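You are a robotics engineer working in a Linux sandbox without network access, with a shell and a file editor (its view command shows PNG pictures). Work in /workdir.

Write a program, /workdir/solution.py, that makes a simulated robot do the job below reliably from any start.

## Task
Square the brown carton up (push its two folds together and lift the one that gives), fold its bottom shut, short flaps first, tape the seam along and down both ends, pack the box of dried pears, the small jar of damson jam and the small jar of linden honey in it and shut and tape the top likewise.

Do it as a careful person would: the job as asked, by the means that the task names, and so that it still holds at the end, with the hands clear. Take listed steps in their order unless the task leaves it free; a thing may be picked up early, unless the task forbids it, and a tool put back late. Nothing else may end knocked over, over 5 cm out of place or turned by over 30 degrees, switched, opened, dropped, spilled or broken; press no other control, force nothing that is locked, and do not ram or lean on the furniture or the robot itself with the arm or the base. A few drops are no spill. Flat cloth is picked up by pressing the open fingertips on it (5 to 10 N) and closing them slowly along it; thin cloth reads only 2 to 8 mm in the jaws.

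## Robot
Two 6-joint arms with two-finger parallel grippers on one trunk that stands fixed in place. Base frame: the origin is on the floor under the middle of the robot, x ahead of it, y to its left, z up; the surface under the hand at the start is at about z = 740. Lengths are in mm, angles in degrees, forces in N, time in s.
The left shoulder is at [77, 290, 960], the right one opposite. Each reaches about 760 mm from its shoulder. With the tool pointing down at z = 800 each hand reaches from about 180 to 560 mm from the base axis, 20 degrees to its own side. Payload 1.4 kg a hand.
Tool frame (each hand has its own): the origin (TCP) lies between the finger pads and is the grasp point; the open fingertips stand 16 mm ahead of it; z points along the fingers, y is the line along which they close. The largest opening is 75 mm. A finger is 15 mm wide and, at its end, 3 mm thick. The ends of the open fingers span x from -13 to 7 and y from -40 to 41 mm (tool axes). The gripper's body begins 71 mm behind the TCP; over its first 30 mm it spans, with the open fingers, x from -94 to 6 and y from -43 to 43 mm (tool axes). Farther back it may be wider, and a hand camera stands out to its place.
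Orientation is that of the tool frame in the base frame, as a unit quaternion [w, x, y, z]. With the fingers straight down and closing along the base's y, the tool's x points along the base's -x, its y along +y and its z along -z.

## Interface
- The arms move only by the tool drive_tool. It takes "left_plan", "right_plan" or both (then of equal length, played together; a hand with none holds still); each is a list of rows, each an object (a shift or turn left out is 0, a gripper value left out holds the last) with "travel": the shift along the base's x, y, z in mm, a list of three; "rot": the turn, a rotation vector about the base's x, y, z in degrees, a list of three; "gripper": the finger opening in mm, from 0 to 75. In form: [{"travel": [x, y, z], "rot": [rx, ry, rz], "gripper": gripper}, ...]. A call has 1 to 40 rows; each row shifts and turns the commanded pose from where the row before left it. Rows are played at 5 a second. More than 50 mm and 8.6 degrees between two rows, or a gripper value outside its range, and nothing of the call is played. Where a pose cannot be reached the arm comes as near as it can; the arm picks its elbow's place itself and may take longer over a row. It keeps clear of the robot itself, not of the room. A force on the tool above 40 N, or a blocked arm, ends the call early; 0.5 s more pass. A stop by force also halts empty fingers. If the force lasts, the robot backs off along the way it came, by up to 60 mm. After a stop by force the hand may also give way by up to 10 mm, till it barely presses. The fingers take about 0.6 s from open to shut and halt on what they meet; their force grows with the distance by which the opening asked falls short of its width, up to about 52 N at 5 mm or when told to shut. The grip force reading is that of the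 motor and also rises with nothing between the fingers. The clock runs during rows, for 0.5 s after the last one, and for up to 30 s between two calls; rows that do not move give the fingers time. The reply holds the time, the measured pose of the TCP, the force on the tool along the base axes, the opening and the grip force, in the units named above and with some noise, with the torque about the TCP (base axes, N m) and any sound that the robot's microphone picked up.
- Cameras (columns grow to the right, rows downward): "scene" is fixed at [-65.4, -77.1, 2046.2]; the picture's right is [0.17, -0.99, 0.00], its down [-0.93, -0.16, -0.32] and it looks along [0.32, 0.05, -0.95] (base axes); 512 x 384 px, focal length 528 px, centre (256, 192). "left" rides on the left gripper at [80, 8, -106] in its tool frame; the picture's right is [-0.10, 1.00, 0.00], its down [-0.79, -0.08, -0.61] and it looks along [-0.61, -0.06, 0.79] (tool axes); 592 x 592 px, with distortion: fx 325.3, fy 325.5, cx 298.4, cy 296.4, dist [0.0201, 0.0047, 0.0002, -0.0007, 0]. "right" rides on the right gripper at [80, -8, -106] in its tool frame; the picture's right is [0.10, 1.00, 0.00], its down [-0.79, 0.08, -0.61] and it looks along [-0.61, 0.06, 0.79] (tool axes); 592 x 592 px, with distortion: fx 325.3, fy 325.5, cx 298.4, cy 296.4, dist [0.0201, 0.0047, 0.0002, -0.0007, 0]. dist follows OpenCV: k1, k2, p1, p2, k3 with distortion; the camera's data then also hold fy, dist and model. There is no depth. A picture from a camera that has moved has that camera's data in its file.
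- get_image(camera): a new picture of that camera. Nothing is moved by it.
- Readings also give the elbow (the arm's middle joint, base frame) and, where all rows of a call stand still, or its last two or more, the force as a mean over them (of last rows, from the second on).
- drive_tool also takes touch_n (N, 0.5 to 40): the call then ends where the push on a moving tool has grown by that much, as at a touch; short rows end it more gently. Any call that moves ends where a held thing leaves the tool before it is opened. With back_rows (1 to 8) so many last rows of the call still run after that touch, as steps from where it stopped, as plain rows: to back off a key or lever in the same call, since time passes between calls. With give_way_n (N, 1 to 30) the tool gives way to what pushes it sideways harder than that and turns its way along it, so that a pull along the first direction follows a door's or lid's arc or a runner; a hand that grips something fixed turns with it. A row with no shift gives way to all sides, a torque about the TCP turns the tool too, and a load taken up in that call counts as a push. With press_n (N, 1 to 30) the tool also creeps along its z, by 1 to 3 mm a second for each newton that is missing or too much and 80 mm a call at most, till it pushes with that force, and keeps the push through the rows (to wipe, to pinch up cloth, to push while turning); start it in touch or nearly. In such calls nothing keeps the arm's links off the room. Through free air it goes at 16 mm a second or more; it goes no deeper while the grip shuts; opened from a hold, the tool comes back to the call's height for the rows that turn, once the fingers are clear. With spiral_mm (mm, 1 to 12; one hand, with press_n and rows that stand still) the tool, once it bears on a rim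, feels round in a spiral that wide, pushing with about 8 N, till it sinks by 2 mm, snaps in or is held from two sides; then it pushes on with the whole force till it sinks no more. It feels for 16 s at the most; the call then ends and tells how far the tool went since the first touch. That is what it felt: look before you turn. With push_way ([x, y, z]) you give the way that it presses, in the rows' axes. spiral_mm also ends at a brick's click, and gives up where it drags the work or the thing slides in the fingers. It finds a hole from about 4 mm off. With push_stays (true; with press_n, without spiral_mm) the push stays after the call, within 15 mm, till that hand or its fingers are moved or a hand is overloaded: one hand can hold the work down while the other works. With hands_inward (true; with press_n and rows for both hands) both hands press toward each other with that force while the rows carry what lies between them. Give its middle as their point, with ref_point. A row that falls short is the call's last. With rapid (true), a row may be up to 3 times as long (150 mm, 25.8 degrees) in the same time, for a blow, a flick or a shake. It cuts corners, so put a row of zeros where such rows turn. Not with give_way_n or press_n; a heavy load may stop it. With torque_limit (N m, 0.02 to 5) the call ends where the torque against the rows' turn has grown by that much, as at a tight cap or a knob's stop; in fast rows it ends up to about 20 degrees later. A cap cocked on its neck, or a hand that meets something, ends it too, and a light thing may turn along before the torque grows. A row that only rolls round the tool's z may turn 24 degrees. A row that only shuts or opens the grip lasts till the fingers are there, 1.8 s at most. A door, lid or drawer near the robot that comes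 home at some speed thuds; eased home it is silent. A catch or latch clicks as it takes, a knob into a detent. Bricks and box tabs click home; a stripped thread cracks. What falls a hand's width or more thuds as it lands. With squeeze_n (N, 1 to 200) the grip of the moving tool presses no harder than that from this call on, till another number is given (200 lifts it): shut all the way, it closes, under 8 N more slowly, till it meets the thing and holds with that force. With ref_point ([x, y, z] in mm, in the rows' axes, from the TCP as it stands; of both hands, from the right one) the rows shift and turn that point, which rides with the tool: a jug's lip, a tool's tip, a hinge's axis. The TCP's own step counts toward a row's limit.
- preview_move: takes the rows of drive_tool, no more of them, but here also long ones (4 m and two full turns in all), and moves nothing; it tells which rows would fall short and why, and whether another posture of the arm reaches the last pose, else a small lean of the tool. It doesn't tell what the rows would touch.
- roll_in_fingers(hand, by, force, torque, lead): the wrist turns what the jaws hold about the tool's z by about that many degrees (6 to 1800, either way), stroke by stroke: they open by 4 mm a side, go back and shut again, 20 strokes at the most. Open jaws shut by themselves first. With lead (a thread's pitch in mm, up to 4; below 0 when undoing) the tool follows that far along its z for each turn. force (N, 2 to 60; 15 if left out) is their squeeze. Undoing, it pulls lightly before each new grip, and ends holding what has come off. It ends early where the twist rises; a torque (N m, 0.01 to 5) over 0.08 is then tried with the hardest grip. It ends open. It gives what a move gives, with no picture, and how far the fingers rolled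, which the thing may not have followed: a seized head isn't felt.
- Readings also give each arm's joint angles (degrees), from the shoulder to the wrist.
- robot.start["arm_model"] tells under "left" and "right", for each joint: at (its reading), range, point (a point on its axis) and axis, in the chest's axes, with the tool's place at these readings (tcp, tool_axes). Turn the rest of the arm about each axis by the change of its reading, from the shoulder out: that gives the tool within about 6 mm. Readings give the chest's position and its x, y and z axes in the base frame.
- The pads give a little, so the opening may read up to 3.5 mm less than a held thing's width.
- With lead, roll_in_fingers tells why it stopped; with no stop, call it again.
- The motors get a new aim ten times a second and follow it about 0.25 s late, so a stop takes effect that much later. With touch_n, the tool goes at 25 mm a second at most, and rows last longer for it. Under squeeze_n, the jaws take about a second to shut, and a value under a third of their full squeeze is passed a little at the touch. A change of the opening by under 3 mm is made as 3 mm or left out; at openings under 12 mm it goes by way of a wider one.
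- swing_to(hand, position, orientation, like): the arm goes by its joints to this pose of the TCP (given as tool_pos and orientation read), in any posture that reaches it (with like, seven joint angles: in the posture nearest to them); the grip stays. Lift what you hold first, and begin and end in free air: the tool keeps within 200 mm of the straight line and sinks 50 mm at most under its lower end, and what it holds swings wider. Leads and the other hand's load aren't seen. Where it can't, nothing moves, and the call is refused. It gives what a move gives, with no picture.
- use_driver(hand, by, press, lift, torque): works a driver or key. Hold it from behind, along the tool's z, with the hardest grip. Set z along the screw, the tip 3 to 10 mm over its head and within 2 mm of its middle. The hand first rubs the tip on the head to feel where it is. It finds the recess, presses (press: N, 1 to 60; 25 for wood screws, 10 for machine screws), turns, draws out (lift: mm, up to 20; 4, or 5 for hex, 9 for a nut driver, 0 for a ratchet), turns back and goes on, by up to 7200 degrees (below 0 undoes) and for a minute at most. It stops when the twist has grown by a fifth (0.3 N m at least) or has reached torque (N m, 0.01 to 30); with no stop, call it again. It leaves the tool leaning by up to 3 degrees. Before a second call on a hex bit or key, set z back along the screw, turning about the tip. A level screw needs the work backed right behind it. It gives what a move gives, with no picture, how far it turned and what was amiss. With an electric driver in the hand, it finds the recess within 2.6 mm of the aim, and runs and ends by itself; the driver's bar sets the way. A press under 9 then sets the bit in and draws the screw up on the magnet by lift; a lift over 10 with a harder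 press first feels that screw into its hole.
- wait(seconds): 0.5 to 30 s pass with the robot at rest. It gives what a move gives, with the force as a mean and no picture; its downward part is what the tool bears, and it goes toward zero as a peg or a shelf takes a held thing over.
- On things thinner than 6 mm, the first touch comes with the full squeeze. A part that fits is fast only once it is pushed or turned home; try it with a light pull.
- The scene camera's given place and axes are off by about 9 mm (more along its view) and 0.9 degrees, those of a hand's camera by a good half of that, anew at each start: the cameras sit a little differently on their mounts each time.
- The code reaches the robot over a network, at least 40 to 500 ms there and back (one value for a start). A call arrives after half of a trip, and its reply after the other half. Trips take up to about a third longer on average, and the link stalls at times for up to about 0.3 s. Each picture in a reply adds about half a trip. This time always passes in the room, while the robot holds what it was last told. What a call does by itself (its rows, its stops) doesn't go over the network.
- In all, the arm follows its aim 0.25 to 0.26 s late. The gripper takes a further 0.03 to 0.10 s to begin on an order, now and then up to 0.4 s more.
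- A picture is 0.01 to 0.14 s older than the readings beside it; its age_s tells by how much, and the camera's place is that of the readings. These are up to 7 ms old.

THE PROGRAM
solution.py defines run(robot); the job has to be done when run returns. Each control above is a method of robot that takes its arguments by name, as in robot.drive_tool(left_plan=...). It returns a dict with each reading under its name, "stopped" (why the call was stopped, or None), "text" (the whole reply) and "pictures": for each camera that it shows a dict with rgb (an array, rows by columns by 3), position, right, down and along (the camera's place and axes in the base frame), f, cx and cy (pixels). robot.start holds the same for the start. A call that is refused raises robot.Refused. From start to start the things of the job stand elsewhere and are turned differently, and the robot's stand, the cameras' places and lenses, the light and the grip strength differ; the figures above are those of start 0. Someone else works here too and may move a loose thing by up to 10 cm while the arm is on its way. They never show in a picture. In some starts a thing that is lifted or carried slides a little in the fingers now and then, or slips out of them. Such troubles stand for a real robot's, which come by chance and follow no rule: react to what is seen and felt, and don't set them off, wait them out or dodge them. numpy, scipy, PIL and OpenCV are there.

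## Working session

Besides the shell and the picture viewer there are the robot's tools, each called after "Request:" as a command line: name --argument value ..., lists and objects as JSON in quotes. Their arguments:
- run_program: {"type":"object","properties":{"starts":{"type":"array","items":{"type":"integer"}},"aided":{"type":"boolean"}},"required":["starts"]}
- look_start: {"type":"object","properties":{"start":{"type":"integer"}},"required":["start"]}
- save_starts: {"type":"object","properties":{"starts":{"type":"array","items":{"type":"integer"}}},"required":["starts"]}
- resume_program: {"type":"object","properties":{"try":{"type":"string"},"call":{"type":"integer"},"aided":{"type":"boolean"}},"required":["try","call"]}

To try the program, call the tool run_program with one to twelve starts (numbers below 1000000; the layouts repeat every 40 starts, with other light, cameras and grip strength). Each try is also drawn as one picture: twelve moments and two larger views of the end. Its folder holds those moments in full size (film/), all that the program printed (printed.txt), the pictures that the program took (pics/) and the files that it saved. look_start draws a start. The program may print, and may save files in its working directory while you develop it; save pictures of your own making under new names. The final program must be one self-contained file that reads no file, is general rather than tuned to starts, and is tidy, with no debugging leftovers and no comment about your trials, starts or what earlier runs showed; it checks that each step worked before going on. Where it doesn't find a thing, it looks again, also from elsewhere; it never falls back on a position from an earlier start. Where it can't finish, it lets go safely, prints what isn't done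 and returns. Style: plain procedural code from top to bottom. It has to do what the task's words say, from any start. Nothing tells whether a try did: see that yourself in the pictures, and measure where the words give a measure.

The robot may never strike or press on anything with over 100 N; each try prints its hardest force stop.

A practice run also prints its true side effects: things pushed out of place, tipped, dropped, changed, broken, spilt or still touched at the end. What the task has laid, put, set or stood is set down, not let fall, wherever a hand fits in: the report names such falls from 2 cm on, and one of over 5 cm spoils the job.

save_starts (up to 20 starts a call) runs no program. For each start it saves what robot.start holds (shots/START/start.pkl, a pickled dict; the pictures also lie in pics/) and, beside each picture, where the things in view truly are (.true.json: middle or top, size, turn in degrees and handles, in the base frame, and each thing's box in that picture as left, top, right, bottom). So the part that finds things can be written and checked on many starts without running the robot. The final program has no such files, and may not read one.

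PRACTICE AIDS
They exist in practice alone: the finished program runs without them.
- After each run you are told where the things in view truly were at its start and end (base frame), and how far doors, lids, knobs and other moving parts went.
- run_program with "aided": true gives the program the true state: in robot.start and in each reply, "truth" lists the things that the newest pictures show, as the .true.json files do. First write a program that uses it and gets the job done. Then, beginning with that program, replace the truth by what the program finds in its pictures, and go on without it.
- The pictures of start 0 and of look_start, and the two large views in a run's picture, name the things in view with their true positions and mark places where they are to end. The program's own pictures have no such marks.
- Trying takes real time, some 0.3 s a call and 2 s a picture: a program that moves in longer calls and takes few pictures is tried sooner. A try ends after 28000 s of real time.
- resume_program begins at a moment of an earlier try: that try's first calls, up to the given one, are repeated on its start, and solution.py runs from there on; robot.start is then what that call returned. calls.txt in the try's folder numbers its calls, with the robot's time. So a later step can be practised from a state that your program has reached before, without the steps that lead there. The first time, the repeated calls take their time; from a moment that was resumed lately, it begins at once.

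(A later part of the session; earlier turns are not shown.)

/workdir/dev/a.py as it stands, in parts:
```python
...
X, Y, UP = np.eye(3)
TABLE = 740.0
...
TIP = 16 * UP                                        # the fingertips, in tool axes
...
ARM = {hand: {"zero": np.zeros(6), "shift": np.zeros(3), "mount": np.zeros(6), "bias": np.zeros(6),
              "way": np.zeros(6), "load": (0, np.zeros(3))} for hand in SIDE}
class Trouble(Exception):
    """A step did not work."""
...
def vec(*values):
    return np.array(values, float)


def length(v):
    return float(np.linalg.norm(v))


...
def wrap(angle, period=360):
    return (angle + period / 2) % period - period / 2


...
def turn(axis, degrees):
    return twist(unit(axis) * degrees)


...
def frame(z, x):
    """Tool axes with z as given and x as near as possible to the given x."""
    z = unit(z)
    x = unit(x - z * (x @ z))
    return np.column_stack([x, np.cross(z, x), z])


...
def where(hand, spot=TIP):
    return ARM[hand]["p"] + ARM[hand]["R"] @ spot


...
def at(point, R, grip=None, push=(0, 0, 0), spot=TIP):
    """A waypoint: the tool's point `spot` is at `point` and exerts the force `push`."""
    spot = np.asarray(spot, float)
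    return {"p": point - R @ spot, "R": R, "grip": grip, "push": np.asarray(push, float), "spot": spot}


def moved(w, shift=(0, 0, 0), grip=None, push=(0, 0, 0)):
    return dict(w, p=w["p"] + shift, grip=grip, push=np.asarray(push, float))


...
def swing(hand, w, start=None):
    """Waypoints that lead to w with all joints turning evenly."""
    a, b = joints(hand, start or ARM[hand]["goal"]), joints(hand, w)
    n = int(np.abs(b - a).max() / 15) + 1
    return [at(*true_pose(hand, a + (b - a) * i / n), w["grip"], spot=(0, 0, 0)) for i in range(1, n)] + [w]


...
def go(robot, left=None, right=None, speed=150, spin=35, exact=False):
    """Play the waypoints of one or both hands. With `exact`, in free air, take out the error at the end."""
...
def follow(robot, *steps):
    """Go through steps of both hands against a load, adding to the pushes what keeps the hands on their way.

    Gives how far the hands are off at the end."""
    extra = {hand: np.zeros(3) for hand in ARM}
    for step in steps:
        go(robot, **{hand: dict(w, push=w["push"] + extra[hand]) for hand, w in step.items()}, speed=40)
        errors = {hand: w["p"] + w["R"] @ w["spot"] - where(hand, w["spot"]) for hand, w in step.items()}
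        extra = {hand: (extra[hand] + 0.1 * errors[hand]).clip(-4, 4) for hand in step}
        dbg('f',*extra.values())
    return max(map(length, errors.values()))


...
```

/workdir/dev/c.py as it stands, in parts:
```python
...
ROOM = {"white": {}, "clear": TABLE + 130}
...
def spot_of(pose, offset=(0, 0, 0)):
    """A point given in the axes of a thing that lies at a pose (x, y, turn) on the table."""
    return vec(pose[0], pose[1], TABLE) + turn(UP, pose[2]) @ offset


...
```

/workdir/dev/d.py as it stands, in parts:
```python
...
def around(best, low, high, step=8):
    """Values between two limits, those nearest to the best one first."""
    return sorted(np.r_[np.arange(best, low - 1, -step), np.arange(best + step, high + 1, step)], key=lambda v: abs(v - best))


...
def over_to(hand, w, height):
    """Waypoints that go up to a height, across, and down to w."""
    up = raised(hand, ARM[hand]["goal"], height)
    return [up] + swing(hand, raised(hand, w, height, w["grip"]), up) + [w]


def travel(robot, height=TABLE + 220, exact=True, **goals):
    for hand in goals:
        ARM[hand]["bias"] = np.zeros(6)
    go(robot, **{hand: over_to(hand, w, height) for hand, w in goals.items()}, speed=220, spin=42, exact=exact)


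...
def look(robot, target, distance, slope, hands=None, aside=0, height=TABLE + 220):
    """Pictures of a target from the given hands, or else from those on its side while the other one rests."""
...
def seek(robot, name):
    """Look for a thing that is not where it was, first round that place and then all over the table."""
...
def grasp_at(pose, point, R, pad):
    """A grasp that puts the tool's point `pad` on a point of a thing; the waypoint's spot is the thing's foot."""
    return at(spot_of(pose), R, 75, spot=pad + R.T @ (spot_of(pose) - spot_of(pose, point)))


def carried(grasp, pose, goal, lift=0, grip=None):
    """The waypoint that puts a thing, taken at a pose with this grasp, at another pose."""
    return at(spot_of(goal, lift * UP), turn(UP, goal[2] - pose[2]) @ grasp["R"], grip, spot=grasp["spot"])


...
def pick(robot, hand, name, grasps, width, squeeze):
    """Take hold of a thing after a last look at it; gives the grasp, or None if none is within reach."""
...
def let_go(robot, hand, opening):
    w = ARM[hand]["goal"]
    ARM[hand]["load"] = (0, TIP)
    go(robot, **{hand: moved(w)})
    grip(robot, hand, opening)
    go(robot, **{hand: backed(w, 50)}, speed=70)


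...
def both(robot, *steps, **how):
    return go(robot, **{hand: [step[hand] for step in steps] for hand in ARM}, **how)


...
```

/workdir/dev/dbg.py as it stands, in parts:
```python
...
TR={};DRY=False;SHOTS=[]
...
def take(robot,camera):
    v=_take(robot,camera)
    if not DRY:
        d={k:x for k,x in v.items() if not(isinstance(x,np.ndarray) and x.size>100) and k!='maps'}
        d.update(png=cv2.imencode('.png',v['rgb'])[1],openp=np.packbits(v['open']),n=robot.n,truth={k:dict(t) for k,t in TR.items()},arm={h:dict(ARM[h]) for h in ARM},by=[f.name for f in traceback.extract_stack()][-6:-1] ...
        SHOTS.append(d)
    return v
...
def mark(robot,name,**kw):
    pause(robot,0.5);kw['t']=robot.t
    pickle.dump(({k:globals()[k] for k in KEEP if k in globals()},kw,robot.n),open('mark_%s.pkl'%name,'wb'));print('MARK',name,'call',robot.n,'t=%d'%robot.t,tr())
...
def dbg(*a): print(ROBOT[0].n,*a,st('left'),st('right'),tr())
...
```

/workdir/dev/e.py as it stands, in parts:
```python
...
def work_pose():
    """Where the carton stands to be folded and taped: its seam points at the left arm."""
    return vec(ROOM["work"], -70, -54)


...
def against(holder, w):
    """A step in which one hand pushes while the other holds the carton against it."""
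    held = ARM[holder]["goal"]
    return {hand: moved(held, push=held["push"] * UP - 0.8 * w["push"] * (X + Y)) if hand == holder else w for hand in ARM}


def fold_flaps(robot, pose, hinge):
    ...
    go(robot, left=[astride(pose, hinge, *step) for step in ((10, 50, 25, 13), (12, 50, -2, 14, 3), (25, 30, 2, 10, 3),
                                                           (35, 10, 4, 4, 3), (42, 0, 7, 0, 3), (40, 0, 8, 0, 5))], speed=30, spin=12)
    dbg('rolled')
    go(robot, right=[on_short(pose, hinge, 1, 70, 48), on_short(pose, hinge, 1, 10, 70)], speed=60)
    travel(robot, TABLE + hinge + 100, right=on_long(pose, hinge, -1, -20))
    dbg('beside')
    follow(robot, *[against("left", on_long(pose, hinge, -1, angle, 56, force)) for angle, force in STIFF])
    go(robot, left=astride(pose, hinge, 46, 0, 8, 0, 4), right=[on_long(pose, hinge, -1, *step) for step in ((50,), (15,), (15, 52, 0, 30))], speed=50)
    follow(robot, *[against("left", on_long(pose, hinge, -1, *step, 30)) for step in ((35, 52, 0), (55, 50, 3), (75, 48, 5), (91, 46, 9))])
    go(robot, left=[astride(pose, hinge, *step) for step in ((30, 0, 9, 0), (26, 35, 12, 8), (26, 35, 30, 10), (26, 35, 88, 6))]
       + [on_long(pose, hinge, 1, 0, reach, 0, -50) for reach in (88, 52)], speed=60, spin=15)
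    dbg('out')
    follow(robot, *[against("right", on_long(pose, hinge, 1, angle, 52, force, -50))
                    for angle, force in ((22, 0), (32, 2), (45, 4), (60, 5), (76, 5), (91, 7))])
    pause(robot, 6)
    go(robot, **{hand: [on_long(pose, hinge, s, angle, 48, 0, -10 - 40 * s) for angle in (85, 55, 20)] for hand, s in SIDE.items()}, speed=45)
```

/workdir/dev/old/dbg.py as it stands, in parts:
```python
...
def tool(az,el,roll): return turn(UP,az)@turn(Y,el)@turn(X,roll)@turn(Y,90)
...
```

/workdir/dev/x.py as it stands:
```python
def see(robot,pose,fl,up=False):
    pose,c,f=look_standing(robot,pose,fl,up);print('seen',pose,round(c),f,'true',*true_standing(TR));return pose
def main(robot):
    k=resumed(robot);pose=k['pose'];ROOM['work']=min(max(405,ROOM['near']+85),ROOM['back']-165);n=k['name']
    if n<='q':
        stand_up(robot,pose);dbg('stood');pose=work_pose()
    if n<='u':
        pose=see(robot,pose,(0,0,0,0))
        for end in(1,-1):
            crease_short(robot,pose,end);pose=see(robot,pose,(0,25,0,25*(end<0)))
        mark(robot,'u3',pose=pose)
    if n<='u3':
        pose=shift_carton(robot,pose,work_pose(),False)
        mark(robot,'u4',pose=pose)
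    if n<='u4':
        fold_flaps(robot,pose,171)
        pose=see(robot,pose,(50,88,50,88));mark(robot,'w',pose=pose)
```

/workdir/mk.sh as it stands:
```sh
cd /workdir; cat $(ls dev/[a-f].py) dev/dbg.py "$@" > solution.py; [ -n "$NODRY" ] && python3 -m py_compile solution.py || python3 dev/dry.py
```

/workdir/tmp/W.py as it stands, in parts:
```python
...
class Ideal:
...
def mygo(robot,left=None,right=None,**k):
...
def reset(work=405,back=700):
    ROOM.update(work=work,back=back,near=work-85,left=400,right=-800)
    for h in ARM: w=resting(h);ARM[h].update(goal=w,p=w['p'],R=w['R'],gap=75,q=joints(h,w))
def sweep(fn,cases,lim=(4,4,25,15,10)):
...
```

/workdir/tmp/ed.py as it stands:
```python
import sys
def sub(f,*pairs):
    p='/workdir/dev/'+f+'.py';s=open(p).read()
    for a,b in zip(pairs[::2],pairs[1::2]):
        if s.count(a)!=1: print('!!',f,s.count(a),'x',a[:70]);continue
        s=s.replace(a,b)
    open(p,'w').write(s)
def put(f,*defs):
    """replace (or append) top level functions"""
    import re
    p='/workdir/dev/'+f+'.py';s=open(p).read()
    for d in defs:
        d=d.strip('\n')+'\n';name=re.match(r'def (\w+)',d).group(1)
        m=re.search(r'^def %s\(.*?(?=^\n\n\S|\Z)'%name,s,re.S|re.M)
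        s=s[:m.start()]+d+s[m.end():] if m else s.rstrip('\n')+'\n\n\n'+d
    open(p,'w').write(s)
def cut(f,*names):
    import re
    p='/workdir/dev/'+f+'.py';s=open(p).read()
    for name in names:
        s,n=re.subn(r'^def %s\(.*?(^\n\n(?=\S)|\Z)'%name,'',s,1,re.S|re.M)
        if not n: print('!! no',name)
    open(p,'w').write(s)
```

```bash
cd /workdir/tmp; python3 - <<'E'
from ed import *
sub('e','(91, 46, 9)','(95, 46, 9)')
sub('a',"        dbg('f',*extra.values())\n","")
open('../dev/f.py','w').write('''

# ---------------------------------------------------------------- taping

ROLLER = vec(141.5, -50.5, 29)                       # the gun's roller, in the axes of the lying gun


def gun_grasps(pose, way):
    """Grasps of the gun's handle with the hand's camera behind it (-1), or over its nose as needed for taping (1)."""
    nose = turn(UP, pose[2]) @ X
    return [grasp_at(pose, vec(-60, -18, 7), frame(nose * np.tan(np.radians(tilt)) - UP, way * nose), TIP)
            for tilt in (around(15, -15, 45, 6) if way < 0 else (10, 5, 0, 15))]


def gun_stand():
    """Where the gun lies between its uses, turned so that the right hand can take it for taping."""
    return vec(ROOM["work"] + 10, -450, 54)


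def lay_gun(robot, grasp, goal):
    """Lay the held gun down at a pose."""
    pose = ROOM["gun"]
    go(robot, right=carried(grasp, pose, goal, 14), speed=70, exact=True)
    go(robot, right=carried(grasp, pose, goal, -1), speed=25)
    let_go(robot, "right", 55)
    ROOM["gun"] = goal


def move_gun(robot, goal):
    """Bring the lying gun to a pose."""
    for _ in range(4):
        if length((ROOM["gun"] - goal)[:2]) < 22 and abs(wrap(ROOM["gun"][2] - goal[2])) < 7:
            return
        grasp = pick(robot, "right", "gun", lambda pose: gun_grasps(pose, -1), 21, 200)
        if grasp is None:
            break
        ARM["right"]["load"] = (3.8, grasp["spot"])
        go(robot, right=[carried(grasp, ROOM["gun"], p, 18) for p in np.linspace(ROOM["gun"], goal, 4)], speed=70, spin=25)
        dbg('moved',TR['red tape gun'])
        lay_gun(robot, grasp, goal)
        seek(robot, "gun")
        dbg('laid',ROOM['gun'],TR['red tape gun'])
    raise Trouble("the tape gun could not be brought to its place")


def raise_gun(robot, pose):
    """Take the gun and hold it nose down beyond the carton's far end; gives the grasp and the gun's axes in the tool."""
    move_gun(robot, gun_stand())
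    grasp = pick(robot, "right", "gun", lambda pose: gun_grasps(pose, 1), 21, 200)
    axes = grasp["R"].T @ turn(UP, ROOM["gun"][2])
    ARM["right"]["load"] = (3.8, grasp["spot"] + axes @ vec(10, 0, 29))
    dbg('took',ROOM['gun'],TR['red tape gun'])
    go(robot, right=moved(grasp, 170 * UP), speed=80)
    go(robot, right=swing("right", rolling(pose, 171, (grasp["spot"], axes), 215, 35, 100)), speed=120, exact=True)
    return grasp, (grasp["spot"], axes)


def rolling(pose, hinge, gun, along, height, pitch, forward=0, down=0, aside=0):
    """The gun's roller at a place along the seam and above the flaps' folds, its nose pitched down."""
    W = turn(UP, pose[2])
    return at(spot_of(pose, (along, aside, hinge + height)), W @ turn(Y, pitch) @ turn(X, 90) @ gun[1].T, None,
              W @ vec(forward, 0, -down), gun[0] + gun[1] @ ROLLER)


def tape_seam(robot, pose, hinge, gun):
    """With the left hand holding the flaps shut, roll the tape up the far end, along the seam and down the near end."""
    def holding(height, opening=None, down=0, aside=0):
        return at(spot_of(pose, (-20, aside, hinge + height)), tool(pose[2] - aside, 40), opening, -down * UP)

    def roll(*steps):
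        path = [rolling(pose, hinge, gun, *step) for step in steps]
        for w in path:
            both(robot, against("left", w), speed=40, spin=20);dbg('r',gunerr(pose,hinge))

    travel(robot, TABLE + hinge + 80, left=holding(60, 66))
    go(robot, left=[holding(34, 66), holding(20, 60, 6), holding(9, 55, 10), holding(9, 55, 18)], speed=40)
    dbg('held')
    go(robot, right=rolling(pose, hinge, gun, 135, -54, 108), speed=80, exact=True)
    roll((116, -54, 108, -3), (116, -54, 108, -8), (116, -25, 108, -8), (116, 0, 108, -8), (111, 10, 104, -6, 5), (100, 14, 100, -2, 7),
         (65, 14, 95, -1, 7), (30, 14, 90, -1, 7))
    go(robot, left=[holding(9), holding(30), holding(35, 0, 0, 52), holding(12, 0, 0, 52), holding(9, 0, 17, 52)], speed=60)
    dbg('reheld')
    roll((10, 14, 65, -1, 7), (-30, 14, 52, -1, 7), (-70, 14, 40, -1, 7), (-100, 14, 30, -1, 7), (-110, 12, 28, 1, 6), (-116, 5, 28, 4, 4),
         (-116, -8, 28, 7, 2), (-116, -30, 28, 8, 2), (-116, -54, 28, 8, 2), (-122, -54, 28))
    go(robot, right=[rolling(pose, hinge, gun, *step) for step in ((-135, -45, 30), (-140, -30, 40, 0, 0, -60), (-140, 0, 55, 0, 0, -125))], speed=60)
    dbg('parted')
    go(robot, left=[holding(9, 0, 0, 52), holding(70, 0, 0, 52)], speed=60)
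    go(robot, right=[rolling(pose, hinge, gun, *step) for step in ((-100, 60, 70, 0, 0, -90), (215, 60, 100))], speed=120)


def lower_gun(robot, grasp):
    go(robot, right=swing("right", moved(grasp, 170 * UP)), speed=120)
    lay_gun(robot, grasp, ROOM["gun"])
''')
open('../dev/dbg.py','a').write('''def gunerr(pose,hinge):
    t=TR['red tape gun'];a=ARM['right'];W=turn(UP,pose[2])
    return W.T@(where('right',a['goal']['spot'])-spot_of(pose,hinge*UP)),'-' if t.get('old') else a['R'].T@(vec(*t['centre'])-a['p'])
''')
open('../dev/x.py','a').write('''    if n<='w':
        grasp,gun=raise_gun(robot,pose);dbg('raised',gunerr(pose,171),gun[0]+gun[1]@(29*UP))
        for sl,a in((25,0),(25,-25),(45,0)): look(robot,where('right',gun[0]),400,sl,('left',),a);take(robot,'right')
        mark(robot,'x',pose=pose,grasp=grasp,gun=gun)
    else: grasp,gun=k.get('grasp'),k.get('gun')
    if n<='x':
        tape_seam(robot,pose,171,gun);lower_gun(robot,grasp);dbg(TR['red tape gun'])
        pose=see(robot,pose,(90,90,90,90));mark(robot,'y',pose=pose)
''')
E
cat > t26.py <<'E'
from W import *
import L
L.gunerr=lambda *a:0
def f(work,dx,dy,da,h):
    reset(work,work+165);p=work_pose()+(dx,dy,da);r=Ideal();ROOM['gun']=gun_stand();g=gun_grasps(ROOM['gun'],1)[0];gun=(g['spot'],g['R'].T@turn(UP,ROOM['gun'][2]))
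    mygo(r,right=over_to('right',g,870));mygo(r,right=moved(g,170*UP));mygo(r,right=swing('right',rolling(p,171,gun,215,35,100)))
    tape_seam(r,p,h,gun);lower_gun(r,g)
sweep(f,[(w,dx,dy,da,h) for w,dx in((375,-12),(425,15)) for dy in(-15,15) for da in(-7,7) for h in(171,105)])
E
python3 t26.py; cd ..; M=w ./mk.sh dev/x.py
```

```text
- [ 27  16 551 491 166]
tape_seam:75 [ 24  24 243 225 241]
tape_seam:76 [ 23  24 250 236 208]
tape_seam:78 [ 23  31 188 215 104]
roll:73 [-28  -7  50 -43 107] L(425, 15, -15, -7, 171) R(375, -12, -15, -7, 105) arm(425, 15, -15, -7, 171)
tape_seam:81 [-37  33  69  84 107] L(425, 15, -15, -7, 171)
tape_seam:85 [-28  -7 178 -32 107] L(425, 15, -15, -7, 171) R(375, -12, 15, -7, 105) arm(425, 15, -15, -7, 171)
tape_seam:87 [-52  12 185  54 107] L(425, 15, -15, -7, 171)
tape_seam:88 [-52  15  89  60 146] L(425, 15, -15, -7, 171)
lower_gun:92 [-52  16 248 295 142] L(425, 15, -15, -7, 171)
lay_gun:23 [-52  26 365 370 146] L(425, 15, -15, -7, 171)
lay_gun:24 [-52  33 378 382 146] L(425, 15, -15, -7, 171)
let_go:235 [-52  33 379 384 146] L(425, 15, -15, -7, 171)
let_go:237 [-52  33 380 381 146] L(425, 15, -15, -7, 171)
run line 1408 main line 1462 raise_gun line 1298 move_gun line 1284 pick line 912 Trouble('the gun could not be taken hold of')
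dry left [999. 999. 999. 999. 999. 999.] [-999. -999. -999. -999. -999. -999.] t=72
dry right [-36.  -3.  47.  54.  69. -39.] [12. 69. 87. 81. 77. 46.] t=72
```

```bash
cd /workdir; wc -l dev/*.py; cat mk.sh; cat dev/a.py
```

```text
  329 dev/a.py
  122 dev/b.py
  232 dev/c.py
  408 dev/d.py
  100 dev/dbg.py
   32 dev/dry.py
  159 dev/e.py
   93 dev/f.py
   40 dev/geo.py
   64 dev/kin.py
  143 dev/move.py
   25 dev/x.py
   25 dev/x0.py
    4 dev/x1.py
   17 dev/x2.py
   16 dev/x_sq.py
 1809 total
cd /workdir; cat $(ls dev/[a-f].py) dev/dbg.py "$@" > solution.py; [ -n "$NODRY" ] && python3 -m py_compile solution.py || python3 dev/dry.py
"""Square up a flat carton, shut and tape its bottom, pack three things in it, shut and tape its top."""
import itertools
import re

import cv2
import numpy as np
from scipy.optimize import least_squares, minimize
from scipy.spatial.transform import Rotation

X, Y, UP = np.eye(3)
TABLE = 740.0
SIDE = {"left": 1.0, "right": -1.0}
TIP = 16 * UP                                        # the fingertips, in tool axes
JOINT_LOW = np.array([-148.0, -88, 33, -88, 2, -118])
JOINT_HIGH = np.array([173.0, 118, 175, 88, 178, 118])
LAG = np.array([0.36, 0.5, 0.5, 0.87, 0.82, 0.78])   # degrees by which friction holds an unloaded motor back
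PLAY = np.array([0.19, 0.03, 0, 0.03, 0.1, 0.09])    # degrees by which a joint trails its motor
SOFT = np.array([0.72, 0.72, 0.72, 5.7, 5.7, 5.7])   # degrees that a motor gives for each N m
SAG = np.array([0.05, 0.05, 0.05, 0.38, 0.54, 0.3])  # degrees that a joint bends behind its motor for each N m
ARM = {hand: {"zero": np.zeros(6), "shift": np.zeros(3), "mount": np.zeros(6), "bias": np.zeros(6),
              "way": np.zeros(6), "load": (0, np.zeros(3))} for hand in SIDE}


class Trouble(Exception):
    """A step did not work."""


# ---------------------------------------------------------------- geometry

def vec(*values):
    return np.array(values, float)


def length(v):
    return float(np.linalg.norm(v))


def unit(v):
    return np.asarray(v, float) / length(v)


def wrap(angle, period=360):
    return (angle + period / 2) % period - period / 2


def bearing(v):
    return float(np.degrees(np.arctan2(v[1], v[0])))


def twist(degrees):
    """The rotation matrix of a rotation vector."""
    return cv2.Rodrigues(np.radians(degrees))[0]


def turn(axis, degrees):
    return twist(unit(axis) * degrees)


def turn_between(start, end):
    return Rotation.from_matrix(end @ start.T).as_rotvec(degrees=True)


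def tool(heading, dip, roll=0):
    """Tool axes whose fingers point along a heading and dip below the level; without roll the camera is below."""
    return turn(UP, heading) @ turn(Y, dip) @ turn(X, roll) @ turn(Y, 90)


def frame(z, x):
    """Tool axes with z as given and x as near as possible to the given x."""
    z = unit(z)
    x = unit(x - z * (x @ z))
    return np.column_stack([x, np.cross(z, x), z])


def block(xs, ys, zs):
    return np.array(list(itertools.product(xs, ys, zs)), float)


def drum(radius, low, high):
    return np.array([(radius * np.cos(a), radius * np.sin(a), z) for a in np.arange(20) * np.pi / 10 for z in (low, high)])


# ---------------------------------------------------------------- the arms

FINGER = [np.vstack([block((-7, 7), (0, 3), (16,)), block((-55, 7), (0, 16), (-35,))]),
          np.vstack([block((-55, 7), (0, 16), (-35,)), block((-95, 7), (0, 30), (-60, -50))])]
BODY = block((-94, 6), (-43, 43), (-85, -60))
MOTOR = drum(34, -200, -85) - 44 * X
BOOM = np.vstack([block((0,), (-10, 10), (-130, -115)), block((70, 100), (-22, 22), (-127, -97))])


def placed(solids, p, R):
    return [solid @ R.T + p for solid in solids]


def gripper_solids(opening):
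    return [(part + opening / 2 * Y) * vec(1, side, 1) for part in FINGER for side in (1, -1)] + [BODY]


HAND = np.unique(np.vstack([(solid[:, None] + solid).reshape(-1, 3) / 2 for solid in gripper_solids(50) + [BOOM]] + [MOTOR]), axis=0)


def joints_for(hand, p, R):
    """Joint angles for a tool pose; the elbow's falls below its range where the pose is too far."""
    s = SIDE[hand]
    w = p - R @ vec(44, 0, 166.25) - vec(60, 300 * s, 960)
    local = turn(UP, -bearing(w)) @ R
    yaw = np.degrees(np.arcsin(np.clip(local[1, 2], -1, 1)))
    pitch = np.arctan2(-local[2, 2], local[0, 2])
    r = np.hypot(w[0], w[1]) - 20 - 74 * np.cos(pitch)
    h = w[2] + 74 * np.sin(pitch)
    d = np.hypot(r, h)
    elbow = np.arccos(np.clip((d * d - 264 ** 2 - 252.24 ** 2) / (2 * 264 * 252.24), -1, 1))
    q2 = 90 - np.degrees(np.arctan2(h, r) + np.arctan2(252.24 * np.sin(elbow), 264 + 252.24 * np.cos(elbow)))
    q3 = np.degrees(elbow) + 13.76
    y = turn(UP, -yaw) @ turn(Y, -np.degrees(pitch)) @ local[:, 1]
    return vec(-s * bearing(w), q2, q3 - max(0.0, d - 516.24), np.degrees(pitch) - q2 - q3 + 90, 90 + s * yaw,
               -s * bearing(y[1:]))


def links(hand, q):
    """At these joint angles: a point on each joint's axis and the TCP, the joints' axes, the tool's axes."""
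    s = SIDE[hand]
    base = turn(UP, -s * q[0])
    upper = base @ turn(Y, q[1])
    fore = upper @ turn(Y, q[2] - 90)
    wrist = fore @ turn(Y, q[3])
    R = wrist @ tool(s * (q[4] - 90), 0, -s * q[5])
    points = np.cumsum([vec(60, 300 * s, 960), 20 * base @ X, 264 * upper @ UP, fore @ vec(245, 0, 60), 74 * wrist @ X,
                        60 * R @ UP, R @ vec(44, 0, 106.25)], axis=0)
    return points, np.array([-s * UP, base @ Y, base @ Y, base @ Y, s * wrist @ UP, -s * R @ UP]), R


def pose_for(hand, q):
    points, _, R = links(hand, q)
    return points[-1], R


def give(hand, q, w=None):
    """Under weight, load and push: how far each joint lies off its motor, each motor off its command, and its lag."""
    points, axes, R = links(hand, q)
    weight, middle = ARM[hand]["load"]

    def torque(point, force):
        return np.cross(axes, point - points[:6]) @ force / 1000

    own = sum(torque((points[i] + points[i + 1]) / 2, -n * UP) * (np.arange(6) <= i)
              for i, n in enumerate((0, 13, 9, 6, 4, 5)))
    outer = torque(points[-1] + R @ middle, -weight * UP)
    if w:
        outer = outer + torque(points[-1] + R @ w["spot"], -w["push"])
    slack = vec(0, 0.29, 0, 0, 0, 0) * np.tanh(own + outer)
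    return ARM[hand]["zero"] + SAG * (own + outer) + slack, SOFT * outer + 0.03 * own, LAG + 0.09 * np.abs(own + outer)


def true_pose(hand, q):
    p, R = pose_for(hand, q)
    return p + ARM[hand]["shift"], R


def joints(hand, w):
    return joints_for(hand, w["p"] - ARM[hand]["shift"], w["R"])


def margin(hand, *waypoints):
    """How many degrees the joints stay within their ranges; 2 mm between hand and trunk count as a degree."""
    q = np.array([joints(hand, w) for w in waypoints]) - ARM[hand]["zero"]
    x, y, z = np.vstack([HAND @ w["R"].T + w["p"] for w in waypoints]).T
    chest = np.hypot((x - 155).clip(0), (np.abs(z - 867) - 28).clip(0)).min() - 14
    shoulder = np.sqrt((x - 60) ** 2 + (np.abs(y) - 300) ** 2 + (z - 990).clip(0) ** 2).min() - 70
    return min((q - JOINT_LOW).min(), (JOINT_HIGH - q).min(), chest / 2, shoulder / 2)


def note(reply):
    """Take in the readings of a reply."""
    for hand, arm in ARM.items():
        read = Rotation.from_quat(np.roll(reply[hand + "_orientation"], -1)).as_matrix()
        arm["read"] = (vec(*reply[hand + "_tool_pos"]), read)
        arm["motors"] = np.delete(vec(*reply[hand + "_joint angles"]), 2)
        arm["q"] = arm["motors"] + give(hand, arm["motors"], arm.get("goal"))[0] - PLAY * arm["way"]
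        arm["p"], arm["R"] = true_pose(hand, arm["q"])
        arm["gap"] = reply[hand + "_opening"]
        arm["force"] = vec(*reply[hand + "_wrist_force"])


def where(hand, spot=TIP):
    return ARM[hand]["p"] + ARM[hand]["R"] @ spot


def start_afresh(hand):
    """Go on from where the hand is, as the robot does after a stop."""
    arm = ARM[hand]
    arm.update(aim=arm["read"], goal=at(where(hand), arm["R"]), way=np.zeros(6))


def at(point, R, grip=None, push=(0, 0, 0), spot=TIP):
    """A waypoint: the tool's point `spot` is at `point` and exerts the force `push`."""
    spot = np.asarray(spot, float)
    return {"p": point - R @ spot, "R": R, "grip": grip, "push": np.asarray(push, float), "spot": spot}


def moved(w, shift=(0, 0, 0), grip=None, push=(0, 0, 0)):
    return dict(w, p=w["p"] + shift, grip=grip, push=np.asarray(push, float))


def between(a, b, t):
    spot = b["spot"]
    return at((1 - t) * (a["p"] + a["R"] @ spot) + t * (b["p"] + b["R"] @ spot),
              twist(t * turn_between(a["R"], b["R"])) @ a["R"], b["grip"], (1 - t) * a["push"] + t * b["push"], spot)


def swing(hand, w, start=None):
    """Waypoints that lead to w with all joints turning evenly."""
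    a, b = joints(hand, start or ARM[hand]["goal"]), joints(hand, w)
    n = int(np.abs(b - a).max() / 15) + 1
    return [at(*true_pose(hand, a + (b - a) * i / n), w["grip"], spot=(0, 0, 0)) for i in range(1, n)] + [w]


def play(robot, aims):
    """Drive through the commands (place, axes, opening) of one or both hands; gives the replies' text."""
    done, count, text = 0, len(next(iter(aims.values()))), ""
    while done < count:
        plans, sources = {hand: [] for hand in aims}, []
        while done < count:
            shifts = {hand: aims[hand][done][0] - ARM[hand]["aim"][0] for hand in aims}
            turns = {hand: turn_between(ARM[hand]["aim"][1], aims[hand][done][1]) for hand in aims}
            n = 1 + int(max(max(length(shifts[hand]) / 49, length(turns[hand]) / 8.5) for hand in aims))
            if len(sources) + n > 40:
                break
            for hand in aims:
                p, R, opening = aims[hand][done]
                row = {"travel": (shifts[hand] / n).tolist(), "rot": (turns[hand] / n).tolist()}
                plans[hand] += [row if opening is None else dict(row, gripper=float(opening))] * n
                ARM[hand]["aim"] = (p, R)
            sources += [done] * n
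            done += 1
        reply = robot.drive_tool(**{hand + "_plan": rows for hand, rows in plans.items()})
        note(reply)
        text += reply["text"]
        stop = reply["stopped"] or "".join(line for line in reply["text"].splitlines() if "out of reach" in line)
        if stop:
            let_go = re.search(r"row (\d+).*left the tool", stop)
            for hand in aims:
                start_afresh(hand)
            if not let_go:
                raise Trouble("a move was stopped (%s)" % stop)
            done = sources[min(int(let_go.group(1)), len(sources)) - 1]
    return text


def command(hand, q, w, way):
    """The pose to ask for so that the soft joints, turning this way, come to q."""
    bend, yielding, lag = give(hand, q, w)
    led = q - bend - yielding + (lag + PLAY) * way + ARM[hand]["bias"]
    return pose_for(hand, np.clip(led, JOINT_LOW + vec(1, 1, -12, 1, 1, 1), JOINT_HIGH - 1)) + (w["grip"],)


def rows_for(a, b, speed, spin):
    """How many rows a step takes; one that ends in a first touch is slow."""
    if b["push"].any() and not a["push"].any():
        speed = min(speed, 28)
    seconds = max(length(b["p"] - a["p"]) / speed, length(turn_between(a["R"], b["R"])) / spin)
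    return int(5 * seconds + length(b["push"] - a["push"]) / 2.5 + 0.999) or 1


def go(robot, left=None, right=None, speed=150, spin=35, exact=False):
    """Play the waypoints of one or both hands. With `exact`, in free air, take out the error at the end."""
    paths = {hand: [w] if isinstance(w, dict) else list(w) for hand, w in (("left", left), ("right", right)) if w}
    count = max(len(path) for path in paths.values()) + (2 if exact else 0)
    paths = {hand: [ARM[hand]["goal"]] + path + path[-1:] * (count - len(path)) for hand, path in paths.items()}
    aims, ways = {hand: [] for hand in paths}, {hand: ARM[hand]["way"] for hand in paths}
    last = {hand: joints(hand, path[0]) for hand, path in paths.items()}
    for k in range(count):
        n = max(rows_for(*path[k:k + 2], speed, spin) for path in paths.values())
        for (hand, path), i in itertools.product(paths.items(), range(n)):
            w = between(path[k], path[k + 1], (i + 1) / n)
            q = joints(hand, w)
            if margin(hand, w) < -5:
                raise Trouble("the %s hand cannot reach %s" % (hand, w["p"].round()))
            ways[hand] = np.clip(ways[hand] + (q - last[hand]) / 0.15, -1, 1)
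            aims[hand].append(command(hand, q, w, ways[hand]))
            last[hand] = q
    state = {hand: {"goal": dict(path[-1], grip=None), "way": ways[hand]} for hand, path in paths.items()}
    for hand in paths:
        ARM[hand].update(state[hand])
    text = play(robot, aims)
    for hand in paths:
        ARM[hand].update(state[hand])
    if exact:
        settle(robot, last)
    return text


def settle(robot, goals):
    """Lead on the joints that stopped short of their goals, and lead back those that ran past them."""
    for _ in range(3):
        aims = {}
        for hand, q in goals.items():
            arm = ARM[hand]
            goal, short = arm["goal"], np.clip(q - arm["q"], -1.5, 1.5)
            if length(goal["p"] + goal["R"] @ goal["spot"] - where(hand, goal["spot"])) > 2.5:
                back = (short * arm["way"] <= 0) & (np.abs(short) > 0.2)
                arm["way"] = np.where(back, 0.5 * np.sign(short), arm["way"])
                arm["bias"] = np.clip(arm["bias"] + np.where(back, 0.4, 0.7) * short, -1.5, 1.5)
                aims[hand] = [command(hand, q, goal, arm["way"])] * 3
        if aims:
            play(robot, aims)


def follow(robot, *steps):
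    """Go through steps of both hands against a load, adding to the pushes what keeps the hands on their way.

    Gives how far the hands are off at the end."""
    extra = {hand: np.zeros(3) for hand in ARM}
    for step in steps:
        go(robot, **{hand: dict(w, push=w["push"] + extra[hand]) for hand, w in step.items()}, speed=40)
        errors = {hand: w["p"] + w["R"] @ w["spot"] - where(hand, w["spot"]) for hand, w in step.items()}
        extra = {hand: (extra[hand] + 0.1 * errors[hand]).clip(-4, 4) for hand in step}
    return max(map(length, errors.values()))


def grip(robot, hand, opening, squeeze=200):
    """Move the fingers alone; gives the opening that they come to."""
    note(robot.drive_tool(**{hand + "_plan": [{"gripper": float(opening)}] * 4}, squeeze_n=squeeze))
    return ARM[hand]["gap"]


def pause(robot, seconds):
    note(robot.wait(seconds=seconds))
```

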